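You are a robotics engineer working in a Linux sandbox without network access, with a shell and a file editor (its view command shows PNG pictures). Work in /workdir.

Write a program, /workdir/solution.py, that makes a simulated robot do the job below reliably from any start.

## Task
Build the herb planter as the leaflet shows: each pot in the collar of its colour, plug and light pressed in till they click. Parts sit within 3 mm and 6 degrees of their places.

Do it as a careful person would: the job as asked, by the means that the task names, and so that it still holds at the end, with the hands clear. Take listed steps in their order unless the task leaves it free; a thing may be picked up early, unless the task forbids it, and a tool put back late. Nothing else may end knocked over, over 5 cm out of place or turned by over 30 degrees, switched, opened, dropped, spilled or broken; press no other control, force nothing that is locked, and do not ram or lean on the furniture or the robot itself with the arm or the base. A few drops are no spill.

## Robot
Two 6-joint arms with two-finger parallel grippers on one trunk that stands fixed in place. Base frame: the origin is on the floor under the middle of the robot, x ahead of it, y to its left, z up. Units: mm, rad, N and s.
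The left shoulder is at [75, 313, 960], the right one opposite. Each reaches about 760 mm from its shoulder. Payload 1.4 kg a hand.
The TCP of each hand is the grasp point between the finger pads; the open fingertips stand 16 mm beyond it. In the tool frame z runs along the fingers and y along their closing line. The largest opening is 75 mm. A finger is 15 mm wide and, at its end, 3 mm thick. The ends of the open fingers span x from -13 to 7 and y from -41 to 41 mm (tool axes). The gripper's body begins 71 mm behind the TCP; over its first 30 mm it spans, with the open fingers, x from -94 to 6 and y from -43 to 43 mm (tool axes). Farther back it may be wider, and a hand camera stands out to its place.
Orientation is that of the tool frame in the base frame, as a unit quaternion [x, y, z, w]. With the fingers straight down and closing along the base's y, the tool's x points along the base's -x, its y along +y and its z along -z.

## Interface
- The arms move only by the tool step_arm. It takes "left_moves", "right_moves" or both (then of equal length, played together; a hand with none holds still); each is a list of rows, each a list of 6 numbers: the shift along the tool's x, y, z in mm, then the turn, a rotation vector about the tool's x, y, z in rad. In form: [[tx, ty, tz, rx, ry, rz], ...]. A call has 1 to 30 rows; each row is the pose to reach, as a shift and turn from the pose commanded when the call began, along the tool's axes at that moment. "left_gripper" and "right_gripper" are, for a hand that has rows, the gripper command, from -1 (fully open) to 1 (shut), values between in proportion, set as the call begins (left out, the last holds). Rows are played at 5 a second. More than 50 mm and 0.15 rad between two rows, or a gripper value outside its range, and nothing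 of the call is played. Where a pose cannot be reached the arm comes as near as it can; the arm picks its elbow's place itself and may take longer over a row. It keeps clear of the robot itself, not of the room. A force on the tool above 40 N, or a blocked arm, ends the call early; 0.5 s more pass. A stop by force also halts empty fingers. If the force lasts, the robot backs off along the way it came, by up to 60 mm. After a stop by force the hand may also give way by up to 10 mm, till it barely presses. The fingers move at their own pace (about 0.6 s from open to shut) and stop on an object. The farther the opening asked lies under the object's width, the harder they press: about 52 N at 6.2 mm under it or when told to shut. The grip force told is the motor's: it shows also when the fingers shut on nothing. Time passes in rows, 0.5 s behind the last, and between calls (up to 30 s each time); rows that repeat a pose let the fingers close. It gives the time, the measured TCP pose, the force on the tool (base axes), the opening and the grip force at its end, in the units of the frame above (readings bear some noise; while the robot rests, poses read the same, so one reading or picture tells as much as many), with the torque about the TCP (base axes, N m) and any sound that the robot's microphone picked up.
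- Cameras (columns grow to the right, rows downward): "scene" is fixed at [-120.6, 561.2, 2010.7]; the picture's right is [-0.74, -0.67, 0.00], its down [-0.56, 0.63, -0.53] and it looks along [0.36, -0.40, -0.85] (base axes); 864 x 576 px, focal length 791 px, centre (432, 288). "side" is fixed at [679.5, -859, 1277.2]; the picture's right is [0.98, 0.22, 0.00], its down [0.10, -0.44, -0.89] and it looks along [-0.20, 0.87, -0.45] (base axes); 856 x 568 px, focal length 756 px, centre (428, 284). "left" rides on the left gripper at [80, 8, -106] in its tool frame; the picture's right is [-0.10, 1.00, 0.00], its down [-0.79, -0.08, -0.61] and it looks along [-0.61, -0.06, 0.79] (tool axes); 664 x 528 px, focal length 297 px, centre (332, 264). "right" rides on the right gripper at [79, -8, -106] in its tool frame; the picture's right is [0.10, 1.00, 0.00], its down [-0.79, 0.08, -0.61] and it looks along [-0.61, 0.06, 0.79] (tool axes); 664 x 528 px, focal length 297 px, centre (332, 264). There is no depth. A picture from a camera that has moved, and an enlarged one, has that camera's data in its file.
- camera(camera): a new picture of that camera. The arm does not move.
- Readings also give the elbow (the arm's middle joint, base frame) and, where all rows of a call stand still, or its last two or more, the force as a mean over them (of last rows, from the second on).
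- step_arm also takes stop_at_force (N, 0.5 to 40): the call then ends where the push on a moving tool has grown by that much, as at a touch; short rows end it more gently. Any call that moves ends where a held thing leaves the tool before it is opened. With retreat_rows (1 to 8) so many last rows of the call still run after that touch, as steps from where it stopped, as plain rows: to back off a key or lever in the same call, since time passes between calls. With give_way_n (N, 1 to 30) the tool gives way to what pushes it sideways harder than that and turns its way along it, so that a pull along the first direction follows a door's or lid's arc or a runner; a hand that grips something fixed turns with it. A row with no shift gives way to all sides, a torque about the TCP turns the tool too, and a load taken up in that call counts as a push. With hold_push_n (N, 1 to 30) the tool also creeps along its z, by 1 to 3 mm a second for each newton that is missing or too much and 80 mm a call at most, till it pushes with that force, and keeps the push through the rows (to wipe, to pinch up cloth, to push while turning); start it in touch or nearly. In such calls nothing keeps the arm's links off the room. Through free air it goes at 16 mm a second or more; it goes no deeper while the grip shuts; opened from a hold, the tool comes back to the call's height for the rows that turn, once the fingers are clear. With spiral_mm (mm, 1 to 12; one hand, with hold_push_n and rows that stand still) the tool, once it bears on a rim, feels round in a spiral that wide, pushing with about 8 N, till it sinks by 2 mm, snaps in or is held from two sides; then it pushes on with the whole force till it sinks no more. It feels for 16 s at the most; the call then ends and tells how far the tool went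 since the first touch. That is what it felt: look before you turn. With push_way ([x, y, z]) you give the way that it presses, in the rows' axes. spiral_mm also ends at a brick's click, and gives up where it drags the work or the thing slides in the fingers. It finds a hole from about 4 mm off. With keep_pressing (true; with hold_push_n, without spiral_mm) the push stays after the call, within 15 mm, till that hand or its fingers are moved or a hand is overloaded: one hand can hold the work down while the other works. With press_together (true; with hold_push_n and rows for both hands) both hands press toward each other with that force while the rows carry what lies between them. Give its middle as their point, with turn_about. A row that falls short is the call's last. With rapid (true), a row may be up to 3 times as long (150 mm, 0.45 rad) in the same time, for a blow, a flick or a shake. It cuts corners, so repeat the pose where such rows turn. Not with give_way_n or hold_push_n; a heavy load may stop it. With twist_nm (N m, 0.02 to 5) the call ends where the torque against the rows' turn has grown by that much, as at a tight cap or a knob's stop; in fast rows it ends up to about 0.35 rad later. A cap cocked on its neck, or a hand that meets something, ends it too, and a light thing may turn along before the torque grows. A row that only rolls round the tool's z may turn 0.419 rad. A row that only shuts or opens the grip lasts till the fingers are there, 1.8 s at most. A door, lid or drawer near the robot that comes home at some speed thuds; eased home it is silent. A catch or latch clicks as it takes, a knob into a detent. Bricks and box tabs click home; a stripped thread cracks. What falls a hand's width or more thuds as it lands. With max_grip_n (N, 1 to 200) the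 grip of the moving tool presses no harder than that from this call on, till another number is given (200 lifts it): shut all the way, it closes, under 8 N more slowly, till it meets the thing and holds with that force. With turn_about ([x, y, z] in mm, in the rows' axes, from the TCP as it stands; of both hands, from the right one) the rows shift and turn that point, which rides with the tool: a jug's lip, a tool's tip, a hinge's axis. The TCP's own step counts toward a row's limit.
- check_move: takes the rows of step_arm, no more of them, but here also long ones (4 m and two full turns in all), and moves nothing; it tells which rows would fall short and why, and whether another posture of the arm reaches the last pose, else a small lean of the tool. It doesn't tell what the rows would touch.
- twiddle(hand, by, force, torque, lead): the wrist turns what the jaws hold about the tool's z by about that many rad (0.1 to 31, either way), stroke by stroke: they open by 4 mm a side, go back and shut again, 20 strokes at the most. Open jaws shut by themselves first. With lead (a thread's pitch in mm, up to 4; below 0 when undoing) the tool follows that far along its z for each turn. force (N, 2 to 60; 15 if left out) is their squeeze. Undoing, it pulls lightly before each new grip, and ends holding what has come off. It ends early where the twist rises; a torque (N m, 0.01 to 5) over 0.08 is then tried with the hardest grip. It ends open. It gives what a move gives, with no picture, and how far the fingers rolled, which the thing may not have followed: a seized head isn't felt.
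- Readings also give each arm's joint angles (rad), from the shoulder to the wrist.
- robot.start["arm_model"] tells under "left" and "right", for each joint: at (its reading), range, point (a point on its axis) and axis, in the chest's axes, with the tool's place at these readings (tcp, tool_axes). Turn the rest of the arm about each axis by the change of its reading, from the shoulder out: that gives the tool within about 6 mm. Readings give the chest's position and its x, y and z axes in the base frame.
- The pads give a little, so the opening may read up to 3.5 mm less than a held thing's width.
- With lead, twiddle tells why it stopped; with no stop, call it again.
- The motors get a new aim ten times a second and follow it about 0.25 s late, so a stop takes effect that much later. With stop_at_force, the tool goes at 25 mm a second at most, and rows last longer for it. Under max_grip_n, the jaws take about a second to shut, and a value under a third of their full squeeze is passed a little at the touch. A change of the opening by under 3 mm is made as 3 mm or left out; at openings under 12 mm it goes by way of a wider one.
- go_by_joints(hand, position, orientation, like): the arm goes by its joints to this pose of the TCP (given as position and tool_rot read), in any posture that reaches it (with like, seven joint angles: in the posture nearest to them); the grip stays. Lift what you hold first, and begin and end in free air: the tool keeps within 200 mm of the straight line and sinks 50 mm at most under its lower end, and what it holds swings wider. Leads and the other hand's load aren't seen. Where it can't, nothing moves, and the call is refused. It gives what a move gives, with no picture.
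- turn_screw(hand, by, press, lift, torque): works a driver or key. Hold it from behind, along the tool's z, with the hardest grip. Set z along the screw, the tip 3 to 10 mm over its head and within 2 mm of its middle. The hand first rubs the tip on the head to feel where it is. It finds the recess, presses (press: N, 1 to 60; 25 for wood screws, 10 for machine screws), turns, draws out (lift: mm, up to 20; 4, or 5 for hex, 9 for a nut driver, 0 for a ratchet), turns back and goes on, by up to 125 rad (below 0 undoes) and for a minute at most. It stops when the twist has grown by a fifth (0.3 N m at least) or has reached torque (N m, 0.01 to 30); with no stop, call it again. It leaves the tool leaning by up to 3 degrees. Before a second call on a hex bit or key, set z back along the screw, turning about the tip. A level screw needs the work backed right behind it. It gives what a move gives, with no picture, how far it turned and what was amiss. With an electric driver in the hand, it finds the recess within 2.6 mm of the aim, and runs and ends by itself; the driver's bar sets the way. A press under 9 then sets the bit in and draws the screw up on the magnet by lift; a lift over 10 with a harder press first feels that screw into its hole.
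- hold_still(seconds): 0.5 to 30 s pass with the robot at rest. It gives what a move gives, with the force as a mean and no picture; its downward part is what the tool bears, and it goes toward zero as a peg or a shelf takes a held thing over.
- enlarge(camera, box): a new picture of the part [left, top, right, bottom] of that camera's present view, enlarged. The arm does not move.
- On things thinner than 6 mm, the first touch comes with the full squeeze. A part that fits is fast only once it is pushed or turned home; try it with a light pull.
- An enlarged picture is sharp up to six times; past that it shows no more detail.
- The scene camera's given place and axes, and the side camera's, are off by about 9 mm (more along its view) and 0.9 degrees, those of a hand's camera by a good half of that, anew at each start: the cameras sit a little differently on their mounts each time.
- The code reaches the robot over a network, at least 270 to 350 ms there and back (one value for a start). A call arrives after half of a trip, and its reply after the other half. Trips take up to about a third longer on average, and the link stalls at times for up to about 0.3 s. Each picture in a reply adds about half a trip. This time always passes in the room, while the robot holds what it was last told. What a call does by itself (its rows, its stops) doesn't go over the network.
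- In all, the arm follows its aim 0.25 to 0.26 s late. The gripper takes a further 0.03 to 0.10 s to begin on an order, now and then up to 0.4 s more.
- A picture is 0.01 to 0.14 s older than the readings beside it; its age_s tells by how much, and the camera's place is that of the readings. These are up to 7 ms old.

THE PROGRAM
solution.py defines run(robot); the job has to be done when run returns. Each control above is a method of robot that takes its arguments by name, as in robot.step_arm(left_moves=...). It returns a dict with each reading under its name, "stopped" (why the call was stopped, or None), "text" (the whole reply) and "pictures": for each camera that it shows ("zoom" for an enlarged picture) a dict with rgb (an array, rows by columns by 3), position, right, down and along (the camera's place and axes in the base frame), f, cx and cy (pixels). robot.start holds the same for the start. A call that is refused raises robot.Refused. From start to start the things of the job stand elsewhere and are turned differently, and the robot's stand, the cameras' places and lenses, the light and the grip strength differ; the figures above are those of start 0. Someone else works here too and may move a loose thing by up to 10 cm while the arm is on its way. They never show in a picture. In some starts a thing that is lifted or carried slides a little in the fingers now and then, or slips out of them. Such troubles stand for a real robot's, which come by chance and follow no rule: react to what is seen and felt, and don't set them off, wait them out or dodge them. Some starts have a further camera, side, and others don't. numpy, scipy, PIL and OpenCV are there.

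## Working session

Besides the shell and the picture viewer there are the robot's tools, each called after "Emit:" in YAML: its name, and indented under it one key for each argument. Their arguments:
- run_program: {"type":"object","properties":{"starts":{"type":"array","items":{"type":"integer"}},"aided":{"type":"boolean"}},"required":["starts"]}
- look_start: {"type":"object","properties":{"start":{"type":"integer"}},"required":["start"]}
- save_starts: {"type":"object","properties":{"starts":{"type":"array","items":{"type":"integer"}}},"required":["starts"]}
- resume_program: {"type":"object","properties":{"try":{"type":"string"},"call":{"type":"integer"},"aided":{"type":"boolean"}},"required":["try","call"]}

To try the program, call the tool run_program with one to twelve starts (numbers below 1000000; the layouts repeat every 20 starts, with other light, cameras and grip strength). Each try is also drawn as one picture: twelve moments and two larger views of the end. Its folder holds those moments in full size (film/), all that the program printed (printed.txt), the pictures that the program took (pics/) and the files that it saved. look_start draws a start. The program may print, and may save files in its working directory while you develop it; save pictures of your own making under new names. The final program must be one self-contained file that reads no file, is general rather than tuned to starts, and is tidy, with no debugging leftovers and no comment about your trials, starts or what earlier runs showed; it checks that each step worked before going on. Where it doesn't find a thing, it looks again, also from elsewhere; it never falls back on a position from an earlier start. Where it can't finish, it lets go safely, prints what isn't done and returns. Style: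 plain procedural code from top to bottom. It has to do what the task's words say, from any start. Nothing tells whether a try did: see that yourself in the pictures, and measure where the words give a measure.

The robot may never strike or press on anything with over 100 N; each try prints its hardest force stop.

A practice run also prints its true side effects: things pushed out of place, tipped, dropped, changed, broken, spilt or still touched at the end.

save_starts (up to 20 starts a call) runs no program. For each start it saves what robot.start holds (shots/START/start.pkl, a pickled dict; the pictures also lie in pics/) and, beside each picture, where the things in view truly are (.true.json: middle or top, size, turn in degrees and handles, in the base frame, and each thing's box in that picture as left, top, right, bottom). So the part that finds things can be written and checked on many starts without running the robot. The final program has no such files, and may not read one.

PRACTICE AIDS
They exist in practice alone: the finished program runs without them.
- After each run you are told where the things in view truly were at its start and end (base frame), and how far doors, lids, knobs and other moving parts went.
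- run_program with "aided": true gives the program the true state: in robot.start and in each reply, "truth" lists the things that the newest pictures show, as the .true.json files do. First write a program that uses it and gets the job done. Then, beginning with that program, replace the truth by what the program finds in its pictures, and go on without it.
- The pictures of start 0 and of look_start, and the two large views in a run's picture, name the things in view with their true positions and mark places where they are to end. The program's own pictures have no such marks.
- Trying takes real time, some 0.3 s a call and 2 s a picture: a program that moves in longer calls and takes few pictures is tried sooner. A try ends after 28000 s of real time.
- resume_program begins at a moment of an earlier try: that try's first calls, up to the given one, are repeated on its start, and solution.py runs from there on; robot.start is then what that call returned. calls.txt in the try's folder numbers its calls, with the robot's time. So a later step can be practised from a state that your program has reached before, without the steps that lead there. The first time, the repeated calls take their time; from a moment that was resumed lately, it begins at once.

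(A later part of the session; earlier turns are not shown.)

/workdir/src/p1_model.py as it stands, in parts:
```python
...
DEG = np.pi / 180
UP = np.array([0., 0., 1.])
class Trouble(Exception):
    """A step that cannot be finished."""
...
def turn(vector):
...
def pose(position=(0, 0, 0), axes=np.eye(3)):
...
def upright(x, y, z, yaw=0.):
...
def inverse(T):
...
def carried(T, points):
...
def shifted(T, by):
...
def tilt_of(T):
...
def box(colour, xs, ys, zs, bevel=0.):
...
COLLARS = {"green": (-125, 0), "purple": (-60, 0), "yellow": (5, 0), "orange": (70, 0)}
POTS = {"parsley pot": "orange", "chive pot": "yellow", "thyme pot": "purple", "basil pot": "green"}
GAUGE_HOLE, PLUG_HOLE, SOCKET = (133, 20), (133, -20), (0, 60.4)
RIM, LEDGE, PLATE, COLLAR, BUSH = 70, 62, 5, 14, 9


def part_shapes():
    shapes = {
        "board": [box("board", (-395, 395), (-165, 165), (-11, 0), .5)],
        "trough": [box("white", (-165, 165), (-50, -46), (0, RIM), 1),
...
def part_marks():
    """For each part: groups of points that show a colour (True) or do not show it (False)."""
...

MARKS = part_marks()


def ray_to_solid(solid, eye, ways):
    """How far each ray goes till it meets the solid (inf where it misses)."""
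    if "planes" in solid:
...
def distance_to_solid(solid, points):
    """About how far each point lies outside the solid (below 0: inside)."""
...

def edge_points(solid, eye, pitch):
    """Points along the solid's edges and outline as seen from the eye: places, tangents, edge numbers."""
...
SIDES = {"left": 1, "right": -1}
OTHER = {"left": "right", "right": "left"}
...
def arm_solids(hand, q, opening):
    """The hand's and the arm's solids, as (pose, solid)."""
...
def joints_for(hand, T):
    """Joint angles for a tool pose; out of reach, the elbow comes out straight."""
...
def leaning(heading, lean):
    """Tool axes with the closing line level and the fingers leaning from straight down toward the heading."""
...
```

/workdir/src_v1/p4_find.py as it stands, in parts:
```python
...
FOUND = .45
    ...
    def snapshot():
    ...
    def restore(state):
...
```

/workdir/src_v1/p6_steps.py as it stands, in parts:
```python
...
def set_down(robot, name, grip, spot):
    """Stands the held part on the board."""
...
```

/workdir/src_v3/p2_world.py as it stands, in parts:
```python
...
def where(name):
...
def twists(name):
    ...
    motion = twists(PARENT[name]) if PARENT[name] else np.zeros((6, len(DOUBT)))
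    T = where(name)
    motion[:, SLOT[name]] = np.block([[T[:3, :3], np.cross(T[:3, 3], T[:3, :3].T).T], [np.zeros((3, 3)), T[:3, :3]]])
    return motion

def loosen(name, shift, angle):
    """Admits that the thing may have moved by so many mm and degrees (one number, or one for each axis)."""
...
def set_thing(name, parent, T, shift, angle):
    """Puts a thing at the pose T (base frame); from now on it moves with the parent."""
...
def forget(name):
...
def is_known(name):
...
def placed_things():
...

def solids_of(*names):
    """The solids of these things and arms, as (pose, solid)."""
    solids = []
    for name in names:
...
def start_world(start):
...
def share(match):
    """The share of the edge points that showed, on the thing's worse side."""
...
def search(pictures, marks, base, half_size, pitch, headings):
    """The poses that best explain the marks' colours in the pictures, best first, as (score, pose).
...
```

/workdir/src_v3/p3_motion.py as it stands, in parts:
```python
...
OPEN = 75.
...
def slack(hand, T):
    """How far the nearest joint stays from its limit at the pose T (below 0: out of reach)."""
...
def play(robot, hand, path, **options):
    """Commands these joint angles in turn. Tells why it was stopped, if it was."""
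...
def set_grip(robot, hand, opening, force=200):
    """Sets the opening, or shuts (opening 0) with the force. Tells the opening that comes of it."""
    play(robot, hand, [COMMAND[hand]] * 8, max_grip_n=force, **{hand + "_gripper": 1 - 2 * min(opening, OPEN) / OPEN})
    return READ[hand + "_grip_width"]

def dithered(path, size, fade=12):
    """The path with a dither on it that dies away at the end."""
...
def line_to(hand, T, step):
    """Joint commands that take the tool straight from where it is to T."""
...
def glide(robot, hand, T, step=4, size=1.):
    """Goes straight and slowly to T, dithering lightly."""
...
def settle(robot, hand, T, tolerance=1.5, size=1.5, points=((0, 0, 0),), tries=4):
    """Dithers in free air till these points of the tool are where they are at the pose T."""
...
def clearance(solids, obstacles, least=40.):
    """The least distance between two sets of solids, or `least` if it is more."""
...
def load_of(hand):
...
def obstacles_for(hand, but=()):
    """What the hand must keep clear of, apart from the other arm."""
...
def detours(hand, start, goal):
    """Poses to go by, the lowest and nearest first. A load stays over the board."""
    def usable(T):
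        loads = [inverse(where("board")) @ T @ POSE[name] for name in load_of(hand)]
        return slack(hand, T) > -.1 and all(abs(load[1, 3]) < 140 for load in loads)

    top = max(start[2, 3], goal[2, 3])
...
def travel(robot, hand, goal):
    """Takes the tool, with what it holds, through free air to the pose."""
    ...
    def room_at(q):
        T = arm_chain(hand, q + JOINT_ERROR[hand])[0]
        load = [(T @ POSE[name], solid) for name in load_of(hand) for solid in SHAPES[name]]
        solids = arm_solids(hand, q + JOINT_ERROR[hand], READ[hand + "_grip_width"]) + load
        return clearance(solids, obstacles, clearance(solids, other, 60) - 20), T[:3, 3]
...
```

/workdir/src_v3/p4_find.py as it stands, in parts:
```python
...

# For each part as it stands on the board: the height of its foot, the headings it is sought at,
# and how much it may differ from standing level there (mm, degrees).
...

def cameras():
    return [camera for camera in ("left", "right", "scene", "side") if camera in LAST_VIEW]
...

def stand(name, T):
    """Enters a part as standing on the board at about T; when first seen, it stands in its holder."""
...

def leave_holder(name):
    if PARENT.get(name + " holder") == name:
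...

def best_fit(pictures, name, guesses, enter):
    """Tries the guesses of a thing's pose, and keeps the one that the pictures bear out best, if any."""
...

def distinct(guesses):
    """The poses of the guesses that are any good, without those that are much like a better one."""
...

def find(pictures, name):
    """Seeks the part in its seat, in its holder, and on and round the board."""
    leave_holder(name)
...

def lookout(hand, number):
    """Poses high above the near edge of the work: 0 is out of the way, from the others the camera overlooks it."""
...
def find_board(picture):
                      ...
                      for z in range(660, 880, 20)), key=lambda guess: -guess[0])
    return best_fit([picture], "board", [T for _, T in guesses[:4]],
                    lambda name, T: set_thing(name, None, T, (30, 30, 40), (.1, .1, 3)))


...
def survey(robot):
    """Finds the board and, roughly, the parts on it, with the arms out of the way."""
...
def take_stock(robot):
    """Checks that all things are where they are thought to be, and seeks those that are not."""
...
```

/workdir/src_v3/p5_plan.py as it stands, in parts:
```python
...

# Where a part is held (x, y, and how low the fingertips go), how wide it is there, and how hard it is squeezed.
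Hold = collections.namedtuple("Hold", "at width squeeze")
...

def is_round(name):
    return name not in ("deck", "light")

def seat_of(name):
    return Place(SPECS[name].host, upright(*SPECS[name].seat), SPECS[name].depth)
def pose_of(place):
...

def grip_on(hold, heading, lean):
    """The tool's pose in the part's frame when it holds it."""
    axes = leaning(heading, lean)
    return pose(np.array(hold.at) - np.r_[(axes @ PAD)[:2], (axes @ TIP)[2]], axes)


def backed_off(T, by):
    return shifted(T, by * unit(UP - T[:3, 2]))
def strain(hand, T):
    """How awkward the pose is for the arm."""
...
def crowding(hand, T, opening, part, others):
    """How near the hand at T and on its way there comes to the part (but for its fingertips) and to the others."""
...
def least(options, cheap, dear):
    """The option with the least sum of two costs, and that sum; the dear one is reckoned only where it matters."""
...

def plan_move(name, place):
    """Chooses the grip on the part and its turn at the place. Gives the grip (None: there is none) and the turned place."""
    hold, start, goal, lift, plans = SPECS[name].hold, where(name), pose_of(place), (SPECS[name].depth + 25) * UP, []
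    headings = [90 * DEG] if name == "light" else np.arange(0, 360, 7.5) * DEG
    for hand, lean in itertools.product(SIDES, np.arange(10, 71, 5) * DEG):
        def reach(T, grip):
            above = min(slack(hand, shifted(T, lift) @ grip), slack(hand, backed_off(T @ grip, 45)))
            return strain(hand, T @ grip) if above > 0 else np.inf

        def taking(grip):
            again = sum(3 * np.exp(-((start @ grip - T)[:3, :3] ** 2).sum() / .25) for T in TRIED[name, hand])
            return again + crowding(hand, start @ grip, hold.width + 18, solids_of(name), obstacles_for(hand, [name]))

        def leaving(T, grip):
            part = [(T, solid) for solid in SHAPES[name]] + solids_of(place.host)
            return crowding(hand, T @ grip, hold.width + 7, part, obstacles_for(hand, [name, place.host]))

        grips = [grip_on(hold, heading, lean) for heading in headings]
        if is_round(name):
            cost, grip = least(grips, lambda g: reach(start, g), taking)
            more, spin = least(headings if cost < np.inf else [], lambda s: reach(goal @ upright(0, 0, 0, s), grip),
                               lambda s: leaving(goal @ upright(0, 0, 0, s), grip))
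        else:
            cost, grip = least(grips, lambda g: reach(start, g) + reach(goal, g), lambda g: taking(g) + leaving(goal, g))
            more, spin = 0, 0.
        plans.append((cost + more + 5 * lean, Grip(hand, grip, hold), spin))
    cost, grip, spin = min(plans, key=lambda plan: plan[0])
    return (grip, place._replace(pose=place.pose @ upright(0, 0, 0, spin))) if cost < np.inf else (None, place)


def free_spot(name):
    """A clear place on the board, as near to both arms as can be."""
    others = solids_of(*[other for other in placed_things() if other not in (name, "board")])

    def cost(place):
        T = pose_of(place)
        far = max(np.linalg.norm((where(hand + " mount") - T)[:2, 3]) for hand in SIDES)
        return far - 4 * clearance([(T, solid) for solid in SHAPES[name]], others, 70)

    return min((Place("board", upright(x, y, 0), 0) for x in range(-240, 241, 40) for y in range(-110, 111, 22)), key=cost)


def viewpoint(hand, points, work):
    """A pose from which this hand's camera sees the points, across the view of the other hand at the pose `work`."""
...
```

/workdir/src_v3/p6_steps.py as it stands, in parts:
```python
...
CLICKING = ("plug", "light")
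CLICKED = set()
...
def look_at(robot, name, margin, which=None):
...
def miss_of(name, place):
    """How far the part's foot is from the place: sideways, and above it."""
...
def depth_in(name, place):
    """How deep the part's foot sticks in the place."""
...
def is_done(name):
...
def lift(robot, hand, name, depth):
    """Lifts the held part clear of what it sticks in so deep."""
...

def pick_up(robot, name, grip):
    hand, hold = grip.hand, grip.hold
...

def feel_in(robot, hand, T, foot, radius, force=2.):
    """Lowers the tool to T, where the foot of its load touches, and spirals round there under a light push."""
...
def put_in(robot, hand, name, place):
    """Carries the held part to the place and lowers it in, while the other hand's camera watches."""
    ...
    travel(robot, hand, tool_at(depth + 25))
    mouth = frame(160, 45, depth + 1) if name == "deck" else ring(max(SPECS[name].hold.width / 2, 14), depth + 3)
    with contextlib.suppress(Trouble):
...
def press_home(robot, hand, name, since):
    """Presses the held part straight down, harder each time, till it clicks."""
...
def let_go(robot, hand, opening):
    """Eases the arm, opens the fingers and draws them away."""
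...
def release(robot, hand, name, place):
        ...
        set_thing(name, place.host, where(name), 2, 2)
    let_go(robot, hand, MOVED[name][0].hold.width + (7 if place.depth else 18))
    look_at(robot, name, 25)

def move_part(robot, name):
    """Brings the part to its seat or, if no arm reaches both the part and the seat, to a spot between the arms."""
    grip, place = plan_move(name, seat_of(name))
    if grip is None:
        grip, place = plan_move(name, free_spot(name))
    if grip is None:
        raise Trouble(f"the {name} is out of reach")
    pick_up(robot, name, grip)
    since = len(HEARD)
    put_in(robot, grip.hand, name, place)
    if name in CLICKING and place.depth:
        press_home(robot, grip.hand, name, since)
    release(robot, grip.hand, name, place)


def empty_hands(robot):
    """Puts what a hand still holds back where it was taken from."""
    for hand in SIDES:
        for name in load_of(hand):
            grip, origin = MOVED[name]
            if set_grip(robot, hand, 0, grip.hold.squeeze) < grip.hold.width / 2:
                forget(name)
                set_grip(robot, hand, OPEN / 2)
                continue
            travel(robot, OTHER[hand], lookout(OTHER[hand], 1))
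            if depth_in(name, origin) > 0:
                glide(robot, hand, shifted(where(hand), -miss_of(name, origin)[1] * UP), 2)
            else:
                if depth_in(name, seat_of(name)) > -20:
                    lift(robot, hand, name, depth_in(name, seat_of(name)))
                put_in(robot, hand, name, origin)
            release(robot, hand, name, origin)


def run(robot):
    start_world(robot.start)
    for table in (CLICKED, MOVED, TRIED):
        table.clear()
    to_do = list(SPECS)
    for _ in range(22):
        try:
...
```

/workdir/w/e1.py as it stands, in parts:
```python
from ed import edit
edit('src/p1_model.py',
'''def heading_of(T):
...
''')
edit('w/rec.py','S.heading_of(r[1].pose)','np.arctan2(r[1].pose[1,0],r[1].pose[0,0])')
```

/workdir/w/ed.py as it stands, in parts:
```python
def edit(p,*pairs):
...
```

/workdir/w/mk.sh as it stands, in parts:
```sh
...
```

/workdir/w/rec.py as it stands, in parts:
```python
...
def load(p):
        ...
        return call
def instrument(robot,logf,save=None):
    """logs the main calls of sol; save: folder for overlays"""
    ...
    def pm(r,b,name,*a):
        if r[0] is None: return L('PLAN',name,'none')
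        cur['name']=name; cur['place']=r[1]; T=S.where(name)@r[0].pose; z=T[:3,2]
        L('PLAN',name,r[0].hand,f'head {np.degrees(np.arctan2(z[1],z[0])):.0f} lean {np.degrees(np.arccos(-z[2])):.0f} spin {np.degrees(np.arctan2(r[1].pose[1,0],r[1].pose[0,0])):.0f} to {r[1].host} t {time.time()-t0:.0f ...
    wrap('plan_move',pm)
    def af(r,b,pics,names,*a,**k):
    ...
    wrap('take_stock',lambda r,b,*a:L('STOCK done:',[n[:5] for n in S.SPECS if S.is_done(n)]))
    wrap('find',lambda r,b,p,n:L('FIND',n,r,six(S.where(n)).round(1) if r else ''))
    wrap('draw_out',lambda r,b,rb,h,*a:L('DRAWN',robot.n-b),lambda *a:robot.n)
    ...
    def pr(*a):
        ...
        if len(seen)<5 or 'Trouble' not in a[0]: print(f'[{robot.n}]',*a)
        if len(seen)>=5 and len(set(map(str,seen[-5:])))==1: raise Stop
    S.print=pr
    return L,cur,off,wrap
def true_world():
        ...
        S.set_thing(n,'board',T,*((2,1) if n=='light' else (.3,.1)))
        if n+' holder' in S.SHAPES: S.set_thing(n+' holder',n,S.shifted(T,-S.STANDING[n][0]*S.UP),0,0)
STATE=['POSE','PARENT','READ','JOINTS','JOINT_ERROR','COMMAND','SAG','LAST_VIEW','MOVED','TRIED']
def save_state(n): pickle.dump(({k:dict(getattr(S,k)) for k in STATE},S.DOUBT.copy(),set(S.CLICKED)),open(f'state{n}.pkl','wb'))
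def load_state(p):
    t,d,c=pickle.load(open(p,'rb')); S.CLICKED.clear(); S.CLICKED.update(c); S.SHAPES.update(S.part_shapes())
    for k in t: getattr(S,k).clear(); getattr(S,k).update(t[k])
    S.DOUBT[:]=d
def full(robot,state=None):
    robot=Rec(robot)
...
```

```bash
cd /workdir/w; cat > e2.py <<'EOF'
from ed import edit
edit('src/p1_model.py',
'''MARKS = part_marks()
''','''MARKS = part_marks()
# The round parts as they lie on their sides over a point of the board, their tops toward x.
LYING = {name: pose((0, 0, height), turn([0, (90 - slope) * DEG, 0]))
         for name, height, slope in (("plug", 13.3, 0), ("gauge", 8, 3), *[(pot, 16.2, 11.2) for pot in POTS])}
''',
'''def edge_points(solid, eye, pitch):''','''def lying_marks(name):
    """The marks of a lying part: a level cut through it, and a band round that."""
    solids, cut = part_shapes()[name], np.mgrid[0:1, -36:37:3, -12:100:3].reshape(3, -1).T
    colour, gaps = solids[0]["colour"], np.array([distance_to_solid(solid, cut) for solid in solids])
    inside, outside = gaps[[solid["colour"] == colour for solid in solids]].min(0) < -2, abs(gaps.min(0) - 9) < 1.5
    points = carried(LYING[name], cut)
    points[:, 2] = points[inside, 2].mean()
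    return [(colour, True, points[inside][::1 + inside.sum() // 50]), (colour, False, points[outside][::2])]


def edge_points(solid, eye, pitch):''')

edit('src/p3_motion.py',
'''    play(robot, hand, [COMMAND[hand]] * 8, max_grip_n=force, **{hand + "_gripper": 1 - 2 * min(opening, OPEN) / OPEN})
''','''    order = {hand + "_gripper": 1 - 2 * min(opening, OPEN) / OPEN, "max_grip_n": force}
    play(robot, hand, [COMMAND[hand]] * (8 if force > 10 else 16), **order)
''',
'''    def usable(T):
        loads = [inverse(where("board")) @ T @ POSE[name] for name in load_of(hand)]
        return slack(hand, T) > -.1 and all(abs(load[1, 3]) < 140 for load in loads)
''','''    def overhang(T):
        return max([140] + [abs((inverse(where("board")) @ T @ POSE[name])[1, 3]) for name in load_of(hand)])

    def usable(T):
        return slack(hand, T) > -.1 and overhang(T) < max(overhang(start), overhang(goal)) + 2
''')

s=open('/workdir/src/p4_find.py').read()
a=s.index('# For each part as it stands'); b=s.index('def cameras')
s=s[:a]+'''# A way a part rests: its pose over a point of the board, its marks over that point, the headings
# it is sought at, and how much it may differ from the pose found so (mm and degrees, in its own axes).
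Rest = collections.namedtuple("Rest", "pose marks headings shift angle")
ALL_ROUND, HALF_ROUND = np.arange(0, 360, 4) * DEG, np.arange(184, 360, 4) * DEG


def standing(name, height, headings, lift, tilt):
    marks = [(colour, shows, points + height * UP) for colour, shows, points in MARKS[name]]
    return Rest(upright(0, 0, height), marks, headings, (7, 7, lift), (tilt, tilt, 3 * (len(headings) > 1)))


STANDING = {name: standing(name, *how) for name, how in {
    "trough": (0, HALF_ROUND + 88 * DEG, .3, .1), "deck": (12, ALL_ROUND, .5, .2), "light": (0, ALL_ROUND, 2, 2),
    "gauge": (2, [0], .7, 2), **dict.fromkeys(["plug", *POTS], (0, [0], .3, .3))}.items()}
FALLEN = {"deck": standing("deck", 4, ALL_ROUND, 4, 2),
          **{name: Rest(T, lying_marks(name), ALL_ROUND[::3], (3, 7, 7), (8, 4, 0)) for name, T in LYING.items()}}


'''+s[b:]
a=s.index('def stand(name'); b=s.index('def leave_holder')
s=s[:a]+'''def lay(name, rest, T):
    """Enters a part as resting over about the point T of the board, or of the table; at first it is in its holder."""
    middle = carried(inverse(where("board")) @ T, rest.marks[0][2]).mean(0)
    drop = BOARD_THICKNESS * (np.abs(middle[:2]) > BOARD).any()
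    set_thing(name, "board", shifted(T, -drop * UP) @ rest.pose, rest.shift, rest.angle)
    if name + " holder" in SHAPES and name + " holder" not in POSE:
        set_thing(name + " holder", name, T, 0, 0)


'''+s[b:]
a=s.index('def best_fit'); b=s.index('def distinct')
s=s[:a]+'''def best_fit(pictures, name, guesses):
    """Tries guesses (functions that enter the thing), and keeps the one that the pictures bear out best, if any."""
    before = snapshot()
    best = (FOUND, before)
    for guess in guesses:
        guess()
        best = max(best, (share(fit(pictures, [name])[name]), snapshot()), key=lambda b: b[0])
        restore(before)
        if best[0] > .7:
            break
    restore(best[1])
    return best[1] is not before


'''+s[b:]
a=s.index('def find(pictures'); b=s.index('def lookout')
s=s[:a]+'''def guesses_for(pictures, name, fallen):
    """Guesses of where a part is: in its seat, in its holder, standing on or beside the board, or fallen there."""
    holder = name + " holder"
    if name in MOVED and is_known(SPECS[name].host):
        score, T = search(pictures, MARKS[name], pose_of(seat_of(name)), (6, 6), 3, [0])[0]
        if score > .5:
            yield functools.partial(set_thing, name, SPECS[name].host, T, 3, 3)
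    if holder in POSE:
        yield functools.partial(lay, name, STANDING[name], where(holder))
    for rest in [STANDING[name]] + ([FALLEN[name]] if fallen and name in FALLEN else []):
        marks = rest.marks + ([] if holder in POSE else MARKS.get(holder, []))
        area = BOARD + np.array([120 if fallen else 25, 20])
        for T in distinct(search(pictures, marks, where("board"), area, 3, rest.headings))[:6]:
            yield functools.partial(lay, name, rest, T)


def find(pictures, name, fallen=False):
    leave_holder(name)
    forget(name)
    return best_fit(pictures, name, guesses_for(pictures, name, fallen))


'''+s[b:]
open('/workdir/src/p4_find.py','w').write(s)
edit('src/p4_find.py',
'''    return best_fit([picture], "board", [T for _, T in guesses[:4]],
                    lambda name, T: set_thing(name, None, T, (30, 30, 40), (.1, .1, 3)))
''','''    return best_fit([picture], "board", [functools.partial(set_thing, "board", None, T, (30, 30, 40), (.1, .1, 3))
                                         for _, T in guesses[:4]])
''',
'''                find(pictures, name)
        if all''','''                find(pictures, name, fallen=bool(TRIED) or number != 1)
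        if all''')
edit('src/p1_model.py',
'''RIM, LEDGE, PLATE, COLLAR, BUSH = 70, 62, 5, 14, 9
''','''RIM, LEDGE, PLATE, COLLAR, BUSH = 70, 62, 5, 14, 9
BOARD, BOARD_THICKNESS = np.array([395, 165]), 11
''',
'''box("board", (-395, 395), (-165, 165), (-11, 0), .5)''','''box("board", *np.outer(BOARD, (-1, 1)), (-BOARD_THICKNESS, 0), .5)''')

s=open('/workdir/src/p5_plan.py').read()
a=s.index('# Where a part is held'); b=s.index('def is_round')
s=s[:a]+'''# Where a part may be held (x, y, and how low the fingertips go), how wide it is there and how hard it is
# squeezed; what it sits in, where, and how deep it goes in. In the leaflet's order.
Spec = collections.namedtuple("Spec", "holds width squeeze host seat depth")
SPECS = {"deck": Spec([(*COLLARS[colour], PLATE + 1) for colour in ("yellow", "purple")], 51.8, 200,
                      "trough", (0, 0, LEDGE), RIM - LEDGE),
         **{pot: Spec([(0, 0, 47)], 50.9, 7, "deck", (*COLLARS[colour], COLLAR - 45), 45) for pot, colour in POTS.items()},
         "gauge": Spec([(0, 0, 62)], 12, 30, "deck", (*GAUGE_HOLE, BUSH - 45), 45),
         "plug": Spec([(0, 0, 10)], 26.6, 200, "deck", (*PLUG_HOLE, BUSH - 8), 8),
         "light": Spec([(0, 0, 164)], 19.6, 200, "trough", (*SOCKET, RIM - 35), 35)}
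Place = collections.namedtuple("Place", "host pose depth")
Plan = collections.namedtuple("Plan", "hand grip place")    # grip: the tool's pose in the part's frame
MOVED = {}                              # for the parts that were picked up: from which place
TRIED = collections.defaultdict(list)   # for a part and a hand: the tool's poses at the grips tried
PAD, TIPS = np.array([-1., 0, 9]), np.array([[5.3, 0, 16], [-5, 0, 16]])


'''+s[b:]
a=s.index('def grip_on'); b=s.index('def backed_off')
s=s[:a]+'''def grip_on(hold, heading, lean):
    """The tool's pose in the part's frame when it holds it."""
    axes = leaning(heading, lean)
    return pose(hold - np.r_[(axes @ PAD)[:2], (TIPS @ axes[2]).min()], axes)


'''+s[b:]
a=s.index('def plan_move'); b=s.index('def viewpoint')
s=s[:a]+'''def plan_move(name, place):
    """Chooses the hand, the grip on the part and its turn at the place; None if no arm can do it."""
    spec, start, goal, plans = SPECS[name], where(name), pose_of(place), []
    headings = [90 * DEG] if name == "light" else np.arange(0, 360, 7.5) * DEG
    leans = np.r_[-110:-59:10, 60:111:10] if tilt_of(goal) > 1 else np.arange(10, 71, 5)
    for hand, hold, lean in itertools.product(SIDES, spec.holds, leans * DEG):
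        def reach(T, grip):
            tool = T @ grip
            if tool[2, 2] > -.3 or abs(tool[2, 1]) > .4:
                return np.inf
            above = min(slack(hand, shifted(tool, (spec.depth + 25) * UP)), slack(hand, backed_off(tool, 45)))
            return strain(hand, tool) + 2.5 * np.arccos(-tool[2, 2]) + 20 * tool[2, 1] ** 2 if above > 0 else np.inf

        def taking(grip):
            again = sum(3 * np.exp(-((start @ grip - T)[:3, :3] ** 2).sum() / .25) for T in TRIED[name, hand])
            return again + crowding(hand, start @ grip, spec.width + 18, solids_of(name), obstacles_for(hand, [name]))

        def leaving(T, grip):
            part = [(T, solid) for solid in SHAPES[name]] + solids_of(place.host)
            return crowding(hand, T @ grip, spec.width + 7, part, obstacles_for(hand, [name, place.host]))

        grips = [grip_on(hold, heading, lean) for heading in headings]
        if is_round(name):
            cost, grip = least(grips, lambda g: reach(start, g), taking)
            more, spin = least(headings if cost < np.inf else [], lambda s: reach(goal @ upright(0, 0, 0, s), grip),
                               lambda s: leaving(goal @ upright(0, 0, 0, s), grip))
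        else:
            cost, grip = least(grips, lambda g: reach(start, g) + reach(goal, g), lambda g: taking(g) + leaving(goal, g))
            more, spin = abs(hold[0]) / 40, 0.
        if cost + more < np.inf:
            plans.append((cost + more, Plan(hand, grip, place._replace(pose=place.pose @ upright(0, 0, 0, spin)))))
    return min(plans, key=lambda plan: plan[0])[1] if plans else None


def free_spot(name, attitude):
    """A clear place on the board for the part in this attitude, as near to both arms as can be."""
    others = solids_of(*[other for other in placed_things() if other not in (name, "board")])

    def cost(place):
        T = pose_of(place)
        far = max(np.linalg.norm((where(hand + " mount") - T)[:2, 3]) for hand in SIDES)
        return far - 4 * clearance([(T, solid) for solid in SHAPES[name]], others, 70)

    spots = itertools.product(range(-240, 241, 40), range(-110, 111, 22))
    return min((Place("board", upright(x, y, 0) @ attitude, 0) for x, y in spots), key=cost)


def places_for(name):
    """Where a part may be taken: to its seat or, failing that, to where either arm can get a better grip on it."""
    yield seat_of(name)
    yield free_spot(name, np.eye(4))
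    if tilt_of(where(name)) > 1:
        for heading in np.array([90, 50, 130, 10, 170]) * DEG:
            yield free_spot(name, upright(0, 0, 0, heading) @ LYING[name])


'''+s[b:]
open('/workdir/src/p5_plan.py','w').write(s)

s=open('/workdir/src/p6_steps.py').read()
a=s.index('def pick_up'); b=s.index('def feel_in')
s=s[:a]+'''def pick_up(robot, hand, name, grip):
    spec, holder = SPECS[name], name + " holder"
    TRIED[name, hand].append(where(name) @ grip)
    set_grip(robot, hand, spec.width + 18)
    hovers = [backed_off(where(name) @ grip, back) for back in (70, 58, 45)]
    travel(robot, hand, next((T for T in hovers if slack(hand, T) > -.08), hovers[-1]))
    for back in (30, 0):
        loosen(name, np.hypot(*where(name)[:2, :3]), 0)
        look_at(robot, name, 45, [hand, "scene"])
        glide(robot, hand, backed_off(where(name) @ grip, back))
        settle(robot, hand, backed_off(where(name) @ grip, back), 1.2, 1.1)
    if name != "light":     # from so near, the camera sees only the shade under the light's bar
        look_at(robot, name, 25, [hand])
    settle(robot, hand, where(name) @ grip, 1.2, 1.1)
    if not -6 < set_grip(robot, hand, 0, spec.squeeze) - spec.width < 3:
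        let_go(robot, hand, spec.width + 18)
        raise Trouble(f"the fingers did not meet the {name} squarely")
    in_holder = holder in POSE and np.linalg.norm((where(name) - where(holder))[:3, 3]) < 6
    leave_holder(name)
    MOVED[name] = Place(PARENT[name], POSE[name], spec.depth if in_holder or PARENT[name] != "board" else 0)
    set_thing(name, hand, where(name), 1.5, 1.5)
    lift(robot, hand, name, MOVED[name].depth)
    look_at(robot, name, 25, [hand, "scene"])


'''+s[b:]
a=s.index('def move_part')
s=s[:a]+'''def move_part(robot, name):
    plan = next(filter(None, (plan_move(name, place) for place in places_for(name))), None)
    if plan is None:
        raise Trouble(f"the {name} is out of reach")
    pick_up(robot, plan.hand, name, plan.grip)
    since = len(HEARD)
    put_in(robot, plan.hand, name, plan.place)
    if name in CLICKING and plan.place.depth:
        press_home(robot, plan.hand, name, since)
    release(robot, plan.hand, name, plan.place)


def put_back(robot, hand, name):
    """Takes the held part back to where it came from; if the cameras cannot guide it there, by the arm's readings."""
    origin, seat = MOVED[name], seat_of(name)
    travel(robot, OTHER[hand], lookout(OTHER[hand], 1))
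    try:
        if depth_in(name, origin) <= 0:
            if depth_in(name, seat) > -20:
                lift(robot, hand, name, depth_in(name, seat))
            put_in(robot, hand, name, origin)
    except Trouble as trouble:
        print("Trouble:", trouble)
    if depth_in(name, seat) > 0 >= depth_in(name, origin):
        return release(robot, hand, name, seat)
    T = pose_of(origin) @ inverse(POSE[name])
    if depth_in(name, origin) < -15:
        travel(robot, hand, shifted(T, (origin.depth + 10) * UP))
    play(robot, hand, dithered(line_to(hand, shifted(where(hand), (T - where(hand))[2, 3] * UP), 2), 1, 6))
    return release(robot, hand, name, origin)


def empty_hands(robot):
    for hand in SIDES:
        for name in load_of(hand):
            if set_grip(robot, hand, 0, SPECS[name].squeeze) > SPECS[name].width / 2:
                put_back(robot, hand, name)
            else:
                forget(name)
                set_grip(robot, hand, OPEN / 2)


def run(robot):
    start_world(robot.start)
    for table in (CLICKED, MOVED, TRIED):
        table.clear()
    to_do, troubles = list(SPECS), collections.Counter()
    for _ in range(30):
        try:
            empty_hands(robot)
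            if "board" not in POSE:
                survey(robot)
            take_stock(robot)
            to_do = [name for name in SPECS if not is_done(name)]
            if not to_do:
                break
            move_part(robot, to_do[0])
        except (Trouble, robot.Refused) as trouble:
            print("Trouble:", trouble)
            troubles[str(trouble)] += 1
            if troubles[str(trouble)] == 5:
                break
    with contextlib.suppress(Trouble, robot.Refused):
        empty_hands(robot)
        for hand in SIDES:
            travel(robot, hand, lookout(hand, 1))
    print("Not done: " + ", ".join(to_do) if to_do else "The planter is built.")
'''
open('/workdir/src/p6_steps.py','w').write(s)
edit('src/p6_steps.py','SPECS[name].hold.width','SPECS[name].width','MOVED[name][0].hold.width','SPECS[name].width')

edit('w/rec.py',
'''        if r[0] is None: return L('PLAN',name,'none')
        cur['name']=name; cur['place']=r[1]; T=S.where(name)@r[0].pose; z=T[:3,2]
        L('PLAN',name,r[0].hand,f'head {np.degrees(np.arctan2(z[1],z[0])):.0f} lean {np.degrees(np.arccos(-z[2])):.0f} spin {np.degrees(np.arctan2(r[1].pose[1,0],r[1].pose[0,0])):.0f} to {r[1].host} t {time.time()-t0:.0f}')
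''','''        if r is None: return L('PLAN',name,'none')
        cur['name']=name; cur['place']=r.place
        L('PLAN',describe(name,r),f't {time.time()-t0:.0f}')
''',
'''def instrument(''','''def describe(name,r):
    o=f'{name} {r.hand} at {r.grip[0,3]:.0f}'
    for T in (S.where(name),S.pose_of(r.place)):
        z=(T@r.grip)[:3,2]; x=(T@r.grip)[:3,0]-.5*z
        o+=f' | head {np.degrees(np.arctan2(z[1],z[0])):.0f} lean {np.degrees(np.arccos(-z[2])):.0f}'+(f' top {np.degrees(np.arctan2(T[1,2],T[0,2])):.0f}' if T[2,2]<.6 else '')
    return o+f' to {r.place.host}'
def instrument(''',
"wrap('find',lambda r,b,p,n:","wrap('find',lambda r,b,p,n,**k:",
"        if len(seen)>=5 and len(set(map(str,seen[-5:])))==1: raise Stop\n","",
"S.shifted(T,-S.STANDING[n][0]*S.UP)","T@S.inverse(S.STANDING[n].pose)",
"    S.DOUBT[:]=d\n","""    if len(d)<len(S.DOUBT):
        i=np.concatenate([np.r_[S.SLOT[n]] for n in S.THINGS if n!='deck holder']); S.DOUBT[:]=0; S.DOUBT[np.ix_(i,i)]=d
        for n in S.MOVED: S.MOVED[n]=S.MOVED[n][1]
        if 'board' in S.POSE: S.set_thing('deck holder','board',S.where('board')@S.upright(-245,0,0,np.pi/2),0,0)
    else: S.DOUBT[:]=d
""",
"def load_state(p):\n","def load_state(p):\n    import collections\n    if not hasattr(S,'Grip'): S.Grip=collections.namedtuple('Grip','hand pose hold'); S.Hold=collections.namedtuple('Hold','at width squeeze')\n")
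EOF
python e2.py && sh mk.sh && cat > k3.py <<'EOF'
import rec,sol as S,numpy as np,re,time,sys,glob
for run in sys.argv[1].split(','):
    run=f'/workdir/runs/{run}'
    t=open(run+'/log.txt').read()
    for name in S.SPECS:
        if 'PLAN '+name not in t or len(sys.argv)>2 and name[:3] not in sys.argv[2]: continue
        i=t.index('PLAN '+name); n=int(re.findall(r'STATE (\d+)',t[:i])[-1]); 
        if n==0:
            n=int(re.findall(r'STATE (\d+)',t[i:])[0]); rec.load_state(f'{run}/state{n}.pkl'); S.set_thing('deck','board',S.where('board')@S.upright(-245,0,12,np.pi/2),1,1)
        else: rec.load_state(f'{run}/state{n}.pkl')
        t0=time.time()
        p=next(filter(None,(S.plan_move(name,pl) for pl in S.places_for(name))),None)
        print(run[-7:],p and rec.describe(name,p),f'{time.time()-t0:.0f}s',flush=True)
EOF
python k3.py 033_start53; python k3.py 033_start54,033_start55,033_start57,033_start58,033_start61,033_start62,033_start65 dec,gau; python r6.py 028_start0
```

```text
start53 deck left at -66 | head 30 lean 40 | head -60 lean 40 to trough 3s
start53 parsley pot left at 3 | head 22 lean 55 | head -37 lean 55 to deck 1s
start53 chive pot right at -0 | head -0 lean 30 | head 44 lean 30 to deck 2s
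start53 thyme pot left at -5 | head -45 lean 40 | head -37 lean 40 to deck 2s
start53 basil pot right at 3 | head 22 lean 45 | head 52 lean 45 to deck 1s
start53 gauge left at -0 | head -0 lean 70 | head -37 lean 70 to deck 1s
start53 plug right at -0 | head -0 lean 35 | head 0 lean 35 to deck 2s
start53 light right at -0 | head 0 lean 58 | head -0 lean 55 to trough 0s
start54 deck left at -67 | head 23 lean 45 | head -67 lean 45 to trough 2s
start54 gauge left at -0 | head 0 lean 35 | head -37 lean 35 to board 3s
start55 deck left at -67 | head 23 lean 45 | head -67 lean 45 to trough 3s
start55 gauge left at -0 | head 0 lean 35 | head -30 lean 35 to board 3s
start57 deck left at -67 | head 30 lean 50 | head -60 lean 50 to trough 2s
start58 deck left at -67 | head 22 lean 45 | head -67 lean 45 to trough 2s
start58 gauge left at -0 | head 0 lean 34 | head -38 lean 35 to board 3s
start61 deck left at -67 | head 22 lean 50 | head -67 lean 50 to trough 2s
start61 gauge left at -1 | head -6 lean 35 | head -38 lean 35 to board 3s
start62 deck left at -67 | head 23 lean 45 | head -68 lean 45 to trough 3s
start62 gauge left at -0 | head 0 lean 35 | head -37 lean 35 to board 3s
start65 deck left at -66 | head 30 lean 45 | head -60 lean 45 to trough 2s
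start65 gauge left at -0 | head 1 lean 35 | head -30 lean 35 to board 3s
start0 s tro:1 dec:3 bas:3 chi:3 thy:5 par:3 plu:3 gau:5 lig:2
   0 5 tro:2/81 dec:3/52 bas:2/78 chi:3/77 thy:4/64 par:3/58 plu:2/85 gau:4/67 lig:1/73
```

```bash
cd /workdir; for r in runs/02[89]_start* runs/033_start*; do echo -n "${r:5} "; grep -h "PLAN gauge [lr]" $r/log.txt | awk '{printf "%s/%s/%s ", substr($4,1,1),$8,$12}'; echo; done | column -c 200
```

```text
bash: column: command not found
```

```bash
cd /workdir; for r in runs/02[89]_start* runs/033_start*; do echo -n "${r:5} "; grep -h "PLAN gauge [lr]" $r/log.txt | awk '{printf "%s/%s/%s ", substr($4,1,1),$8,$12}'; echo -n "; "; done
```

```text
028_start0 ; 028_start25 ; 028_start26 ; 028_start27 ; 028_start28 ; 028_start29 ; 028_start3 ; 028_start30 ; 028_start31 ; 028_start33 ; 028_start34 ; 028_start35 ; 029_start41 l/35/board r/35/deck ; 029_start42 l/70/deck l/70/deck l/70/deck l/70/deck l/70/deck l/70/deck l/70/deck ; 029_start43 l/70/deck ; 029_start44 l/69/deck ; 029_start45 l/35/board r/35/deck ; 029_start46 l/69/deck l/70/deck ; 029_start47 l/70/deck ; 029_start48 ; 029_start49 l/36/board r/35/deck ; 029_start50 l/70/deck ; 029_start51 ; 029_start52 l/69/deck l/70/deck ; 033_start53 l/70/deck ; 033_start54 l/35/board r/35/deck ; 033_start55 l/35/board r/35/deck ; 033_start56 ; 033_start57 ; 033_start58 l/34/board r/35/deck ; 033_start59 l/35/board r/35/deck ; 033_start60 l/34/board r/35/deck ; 033_start61 l/35/board r/35/deck ; 033_start62 l/35/board r/35/deck ; 033_start65 l/35/board r/36/deck ; 033_start68 l/35/board r/35/deck ; grep: runs/028_start0/log.txt: No such file or directory
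grep: runs/028_start25/log.txt: No such file or directory
grep: runs/028_start26/log.txt: No such file or directory
grep: runs/028_start27/log.txt: No such file or directory
grep: runs/028_start28/log.txt: No such file or directory
grep: runs/028_start29/log.txt: No such file or directory
grep: runs/028_start3/log.txt: No such file or directory
grep: runs/028_start30/log.txt: No such file or directory
grep: runs/028_start31/log.txt: No such file or directory
grep: runs/028_start33/log.txt: No such file or directory
grep: runs/028_start34/log.txt: No such file or directory
grep: runs/028_start35/log.txt: No such file or directory
```

```bash
cd /workdir/w; cat > e3.py <<'EOF'
from ed import edit
s=open('/workdir/src/p6_steps.py').read()
a=s.index('def put_back'); b=s.index('def empty_hands')
s=s[:a]+'''def set_down(robot, hand, name):
    """Lowers the held part straight onto whatever is under it."""
    solids, below = solids_of(hand, name), obstacles_for(hand)
    for drop in range(0, 300, 2):
        if clearance([(shifted(T, -drop * UP), solid) for T, solid in solids], below, 2) < 2:
            play(robot, hand, dithered(line_to(hand, shifted(where(hand), -drop * UP), 3), 1, 6))
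            break


def put_back(robot, hand, name):
    """Takes the held part back to where it came from or, failing that, sets it down where it is."""
    origin, seat = MOVED[name], seat_of(name)
    try:
        travel(robot, OTHER[hand], lookout(OTHER[hand], 1))
        if depth_in(name, origin) > 0:
            glide(robot, hand, shifted(where(hand), -miss_of(name, origin)[1] * UP), 2)
        else:
            if depth_in(name, seat) > -20:
                lift(robot, hand, name, depth_in(name, seat))
            put_in(robot, hand, name, origin)
    except Trouble as trouble:
        print("Trouble:", trouble)
        set_down(robot, hand, name)
    release(robot, hand, name, seat if depth_in(name, seat) > 0 else origin)


'''+s[b:]
open('/workdir/src/p6_steps.py','w').write(s)
edit('src/p5_plan.py',
'''    leans = np.r_[-110:-59:10, 60:111:10] if tilt_of(goal) > 1 else np.arange(10, 71, 5)
''','''    leans = np.r_[-110:-59:10, 60:111:10] if is_lying(goal) else np.arange(10, 76 if is_lying(start) else 66, 5)
''','''    if tilt_of(where(name)) > 1:
''','''    if is_lying(where(name)):
''','''def seat_of(name):''','''def is_lying(T):
    return tilt_of(T) > 55 * DEG


def seat_of(name):''')
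EOF
python e3.py; sh mk.sh; cat > k5.py <<'EOF'
import rec,sol as S,numpy as np,time,sys
run='/workdir/runs/033_start53'
import glob
ns=sorted(int(f.split('state')[-1][:-4]) for f in glob.glob(run+'/state[0-9]*.pkl'))
name=sys.argv[1]; k=list(S.SPECS).index(name)
for top in range(0,360,45):
    rec.load_state(f'{run}/state{ns[k]}.pkl'); S.leave_holder(name)
    P=S.where(name)[:3,3]+eval(sys.argv[2]); P[2]=S.where('board')[2,3]
    S.set_thing(name,'board',S.upright(*P,top*S.DEG)@S.LYING[name],1,1); t0=time.time(); out=[]
    for step in range(4):
        p=next(filter(None,(S.plan_move(name,pl) for pl in S.places_for(name))),None)
        if p is None: out.append('NONE'); break
        out.append(rec.describe(name,p)[len(name):].replace('head ','h').replace('lean ','l').replace('| ',''))
        if p.place.host!='board': break
        S.set_thing(name,'board',S.pose_of(p.place),1,1)
    print(top,' >>'.join(out),f'{time.time()-t0:.0f}s',flush=True)
EOF
(python k5.py "thyme pot" "[0,0,0]" > o1.txt 2>&1 &  python k5.py "basil pot" "[10,0,0]" > o2.txt 2>&1; wait); cat o1.txt o2.txt
```

```text
0  left at -9 h0 l21 top -0 h-0 l21 top -0 to board >> left at -9 h-0 l21 top -0 h-0 l21 top -0 to board >> left at -9 h-0 l21 top -0 h-0 l21 top -0 to board >> left at -9 h-0 l21 top -0 h-0 l21 top -0 to board 3s
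45  left at -9 h-135 l9 top 45 h-30 l70 to deck 0s
90  left at -9 h-90 l9 top 90 h-30 l70 to deck 1s
135  left at -6 h-45 l44 top 135 h-38 l35 to board >> right at -2 h38 l35 h44 l35 to deck 3s
180  left at -9 h180 l11 top 180 h74 l13 top 40 to board >> right at -8 h27 l32 top 40 h-0 l31 top -0 to board >> left at -8 h-0 l21 top -0 h-0 l21 top -0 to board >> left at -8 h-0 l21 top -0 h-0 l21 top -0 to board 3s
225  left at -7 h45 l34 top -135 h-37 l45 to deck 1s
270  left at -9 h52 l11 top -90 h-30 l70 to deck 1s
315  left at -9 h135 l9 top -45 h-30 l70 to deck 0s
0  right at -8 h0 l31 top -0 h-0 l31 top -0 to board >> left at -9 h-0 l21 top -0 h-0 l21 top -0 to board >> left at -9 h-0 l21 top -0 h-0 l21 top -0 to board >> left at -9 h-0 l21 top -0 h-0 l21 top -0 to board 3s
45  right at -9 h25 l22 top 45 h-0 l21 top -0 to board >> left at -9 h-0 l21 top -0 h-0 l21 top -0 to board >> left at -9 h-0 l21 top -0 h-0 l21 top -0 to board >> left at -9 h-0 l21 top -0 h-0 l21 top -0 to board 3s
90  right at -7 h-90 l34 top 90 h52 l45 to deck 1s
135  right at -9 h135 l11 top 135 h-40 l11 top -40 to board >> left at -8 h-27 l32 top -40 h-0 l31 top -0 to board >> left at -9 h-0 l21 top -0 h-0 l21 top -0 to board >> left at -9 h-0 l21 top -0 h-0 l21 top -0 to board 3s
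180  right at -9 h180 l11 top 180 h-40 l11 top -40 to board >> left at -8 h-27 l32 top -40 h-0 l31 top -0 to board >> left at -9 h-0 l21 top -0 h-0 l21 top -0 to board >> left at -9 h-0 l21 top -0 h-0 l21 top -0 to board 3s
225  right at -7 h45 l34 top -135 h52 l45 to deck 1s
270  right at -7 h78 l30 top -90 h52 l50 to deck 1s
315  right at -9 h97 l11 top -45 h-0 l70 to deck 0s
```

```bash
cd /workdir/w; python - <<'EOF'
from ed import edit
edit('src/p5_plan.py','''        for heading in np.array([90, 50, 130, 10, 170]) * DEG:
''','''        for heading in np.array([0, 180, -30, 210]) * DEG:      # lying along the board, it can be stood up
''')
EOF
sh mk.sh; (python k5.py "thyme pot" "[0,0,0]" > o1.txt 2>&1 &  python k5.py "basil pot" "[10,0,0]" > o2.txt 2>&1; wait); cat o1.txt o2.txt | grep '>>'; (python k5.py "gauge" "[-70,-10,0]" > o1.txt 2>&1 &  python k5.py "plug" "[0,0,0]" > o2.txt 2>&1; wait); cat o1.txt o2.txt
```

```text
0  left at -9 h0 l11 top -0 h-56 l13 top -90 to board >> right at -7 h81 l34 top -90 h52 l45 to deck 1s
135  left at -6 h-45 l44 top 135 h-38 l35 to board >> right at -2 h38 l35 h44 l35 to deck 3s
180  left at -9 h180 l1 top 180 h93 l1 top 90 to board >> left at -7 h-81 l34 top 90 h-37 l45 to deck 2s
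0  right at -8 h0 l31 top -0 h90 l31 top 90 to board >> right at -8 h-25 l23 top 90 h-0 l70 to deck 1s
45  right at -9 h25 l22 top 45 h90 l21 top 90 to board >> right at -8 h-25 l23 top 90 h-0 l70 to deck 1s
135  right at -9 h135 l1 top 135 h-93 l1 top -90 to board >> right at -7 h72 l36 top -90 h52 l45 to deck 1s
180  right at -9 h180 l1 top 180 h-93 l1 top -90 to board >> right at -7 h72 l36 top -90 h52 l45 to deck 1s
0 NONE 1s
45  left at -9 h-23 l8 top 45 h-11 l15 top -90 to board >> right at -7 h90 l32 top -90 h-0 l55 to deck 1s
90  left at -9 h-90 l17 top 90 h-37 l70 to deck 0s
135  left at -9 h135 l3 top 135 h91 l3 top 90 to board >> left at -9 h91 l3 top 90 h91 l3 top 90 to board >> left at -9 h91 l3 top 90 h91 l3 top 90 to board >> left at -9 h91 l3 top 90 h91 l3 top 90 to board 4s
180  left at -9 h180 l3 top 180 h91 l3 top 90 to board >> left at -9 h91 l3 top 90 h91 l3 top 90 to board >> left at -9 h91 l3 top 90 h91 l3 top 90 to board >> left at -9 h91 l3 top 90 h91 l3 top 90 to board 4s
225  left at -9 h-135 l3 top -135 h91 l3 top 90 to board >> left at -9 h91 l3 top 90 h91 l3 top 90 to board >> left at -9 h91 l3 top 90 h91 l3 top 90 to board >> left at -9 h91 l3 top 90 h91 l3 top 90 to board 5s
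270  left at -9 h-90 l3 top -90 h-11 l15 top -90 to board >> right at -8 h90 l32 top -90 h-0 l55 to deck 1s
315  left at -9 h-45 l13 top -45 h-60 l15 top -90 to board >> right at -8 h90 l32 top -90 h-0 l55 to deck 1s
0 NONE 1s
45 NONE 1s
90  right at -9 h0 l8 top 90 h-0 l7 top -90 to board >> right at -8 h90 l10 top -90 h90 l10 top -90 to board >> right at -8 h90 l10 top -90 h90 l10 top -90 to board >> right at -8 h90 l10 top -90 h90 l10 top -90 to board 3s
135 NONE 1s
180  right at -8 h0 l20 top 180 h90 l20 top -90 to board >> right at -9 h90 l10 top -90 h90 l10 top -90 to board >> right at -9 h90 l10 top -90 h90 l10 top -90 to board >> right at -9 h90 l10 top -90 h90 l10 top -90 to board 2s
225 NONE 1s
270  right at -9 h-0 l8 top -90 h-0 l7 top -90 to board >> right at -9 h90 l10 top -90 h90 l10 top -90 to board >> right at -9 h90 l10 top -90 h90 l10 top -90 to board >> right at -9 h90 l10 top -90 h90 l10 top -90 to board 3s
315 NONE 1s
```

```bash
cd /workdir/w; python - <<'EOF'
from ed import edit
s=open('/workdir/src/p5_plan.py').read()
a=s.index('def places_for'); b=s.index('def viewpoint')
s=s[:a]+'''def next_move(name):
    """Plans to seat the part or, failing that, to stand it between the arms, or to lay it so that it can be stood up."""
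    def onward(T):
        return plan_move(name, T, seat_of(name)) or plan_move(name, T, free_spot(name, np.eye(4)))

    plan = onward(where(name))
    for heading in np.array([0, 180, -30, 210]) * DEG:
        if plan is None and is_lying(where(name)):
            stop = free_spot(name, upright(0, 0, 0, heading) @ LYING[name])
            plan = onward(pose_of(stop)) and plan_move(name, where(name), stop)
    if plan is None:
        raise Trouble(f"neither hand can take the {name}")
    return plan


'''+s[b:]
open('/workdir/src/p5_plan.py','w').write(s)
edit('src/p5_plan.py',
'''def plan_move(name, place):
    """Chooses the hand, the grip on the part and its turn at the place; None if no arm can do it."""
    spec, start, goal, plans = SPECS[name], where(name), pose_of(place), []
''','''def plan_move(name, start, place):
    """Chooses the hand, the grip on the part at the start and its turn at the place; None if no arm can do it."""
    spec, goal, plans = SPECS[name], pose_of(place), []
''',
'''            return again + crowding(hand, start @ grip, spec.width + 18, solids_of(name), obstacles_for(hand, [name]))
''','''            return again + crowding(hand, start @ grip, spec.width + 18, solids_at(name, start), obstacles_for(hand, [name]))
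''',
'''            part = [(T, solid) for solid in SHAPES[name]] + solids_of(place.host)
''','''            part = solids_at(name, T) + solids_of(place.host)
''',
'clearance([(T, solid) for solid in SHAPES[name]], others, 70)','clearance(solids_at(name, T), others, 70)')
edit('src/p2_world.py',
'''def solids_of(*names):
    """The solids of these things and arms, as (pose, solid)."""
''','''def solids_at(name, T):
    return [(T, solid) for solid in SHAPES[name]]


def solids_of(*names):
    """The solids of these things and arms, as (pose, solid)."""
''','''            T = where(name)
            solids += [(T, solid) for solid in SHAPES[name]]
''','''            solids += solids_at(name, where(name))
''')
edit('src/p3_motion.py','''        load = [(T @ POSE[name], solid) for name in load_of(hand) for solid in SHAPES[name]]
''','''        load = [solid for name in load_of(hand) for solid in solids_at(name, T @ POSE[name])]
''')
edit('src/p6_steps.py','''    plan = next(filter(None, (plan_move(name, place) for place in places_for(name))), None)
    if plan is None:
        raise Trouble(f"the {name} is out of reach")
''','''    plan = next_move(name)
''')
edit('w/rec.py',"wrap('plan_move',pm)","wrap('next_move',pm)",
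"def instrument(","""def nm(name):
    try: return S.next_move(name)
    except S.Trouble: return None
def instrument(""")
for f in ('k3','k5'): edit(f'w/{f}.py',"next(filter(None,(S.plan_move(name,pl) for pl in S.places_for(name))),None)","rec.nm(name)")
EOF
sh mk.sh; cat > k6.py <<'EOF'
import rec,sol as S,numpy as np,time,sys,glob
run='/workdir/runs/033_start53'
ns=sorted(int(f.split('state')[-1][:-4]) for f in glob.glob(run+'/state[0-9]*.pkl'))
name='plug'; rec.load_state(f'{run}/state{ns[6]}.pkl')
print(S.free_spot(name,np.eye(4)).pose[:2,3])
for hand in ('right',):
 for top in (-90,-60,60,90):
  T=S.upright(470,-100,S.where('board')[2,3],top*S.DEG)@S.LYING[name]; o=[]
  for L in range(40,80,5):
    best=(-9,0,0)
    for h in np.arange(0,360,7.5):
        tool=T@S.grip_on(S.SPECS[name].holds[0],h*S.DEG,L*S.DEG)
        if tool[2,2]>-.3 or abs(tool[2,1])>.4: continue
        sl=min(S.slack(hand,X) for X in(tool,S.backed_off(tool,45)))
        c=S.clearance(S.arm_solids(hand,S.joints_for(hand,tool),44),S.solids_of('board'))
        best=max(best,(min(sl,.1)*100+c,sl,c))
    o.append(f'{L}:{best[1]:.2f}/{best[2]:.0f}')
  print(top,' '.join(o))
for y in (-110,-88,-66):
  T=S.where('board')@S.upright(0,y,0); o=[]
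  for L in range(40,80,5):
    best=(-9,0,0)
    for h in np.arange(0,360,7.5):
        tool=T@S.grip_on(S.SPECS[name].holds[0],h*S.DEG,L*S.DEG)
        sl=min(S.slack(hand,X) for X in(tool,S.backed_off(tool,45)))
        if sl<-.3: continue
        c=S.clearance(S.arm_solids(hand,S.joints_for(hand,tool),44),S.solids_of('board'))
        best=max(best,(min(sl,.1)*100+c,sl,c))
    o.append(f'{L}:{best[1]:.2f}/{best[2]:.0f}')
  print('up',y,' '.join(o))
EOF
python k6.py & python k5.py "gauge" "[-70,-10,0]" > o1.txt 2>&1; wait; cat o1.txt
```

```text
[ -80. -110.]
-90 40:0.28/-5 45:0.26/-5 50:0.24/-2 55:0.22/5 60:0.19/5 65:0.17/5 70:0.14/5 75:0.11/5
-60 40:0.32/-5 45:0.47/-5 50:0.41/-5 55:0.08/5 60:0.16/5 65:0.22/5 70:0.28/5 75:0.32/5
60 40:0.00/0 45:0.00/0 50:0.00/0 55:0.00/0 60:0.00/0 65:0.00/0 70:0.00/0 75:0.00/0
90 40:0.00/0 45:0.00/0 50:0.00/0 55:0.00/0 60:0.19/-3 65:0.17/-1 70:0.09/2 75:0.25/2
up -110 40:0.75/10 45:0.52/10 50:0.60/10 55:0.41/10 60:0.44/10 65:0.39/10 70:0.24/10 75:0.25/10
up -88 40:0.60/10 45:0.59/10 50:0.61/10 55:0.45/10 60:0.44/10 65:0.44/10 70:0.18/10 75:0.18/10
up -66 40:0.84/10 45:0.60/10 50:0.63/10 55:0.62/10 60:0.46/10 65:0.28/10 70:0.32/10 75:0.28/10
0 NONE 2s
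45  left at -9 h-23 l8 top 45 h-11 l15 top -90 to board >> right at -7 h90 l32 top -90 h-0 l55 to deck 1s
90  left at -9 h-90 l17 top 90 h-37 l70 to deck 0s
135 NONE 2s
180 NONE 2s
225 NONE 3s
270  left at -9 h-90 l3 top -90 h-11 l15 top -90 to board >> right at -8 h90 l32 top -90 h-0 l55 to deck 2s
315  left at -9 h-45 l13 top -45 h-60 l15 top -90 to board >> right at -8 h90 l32 top -90 h-0 l55 to deck 1s
```

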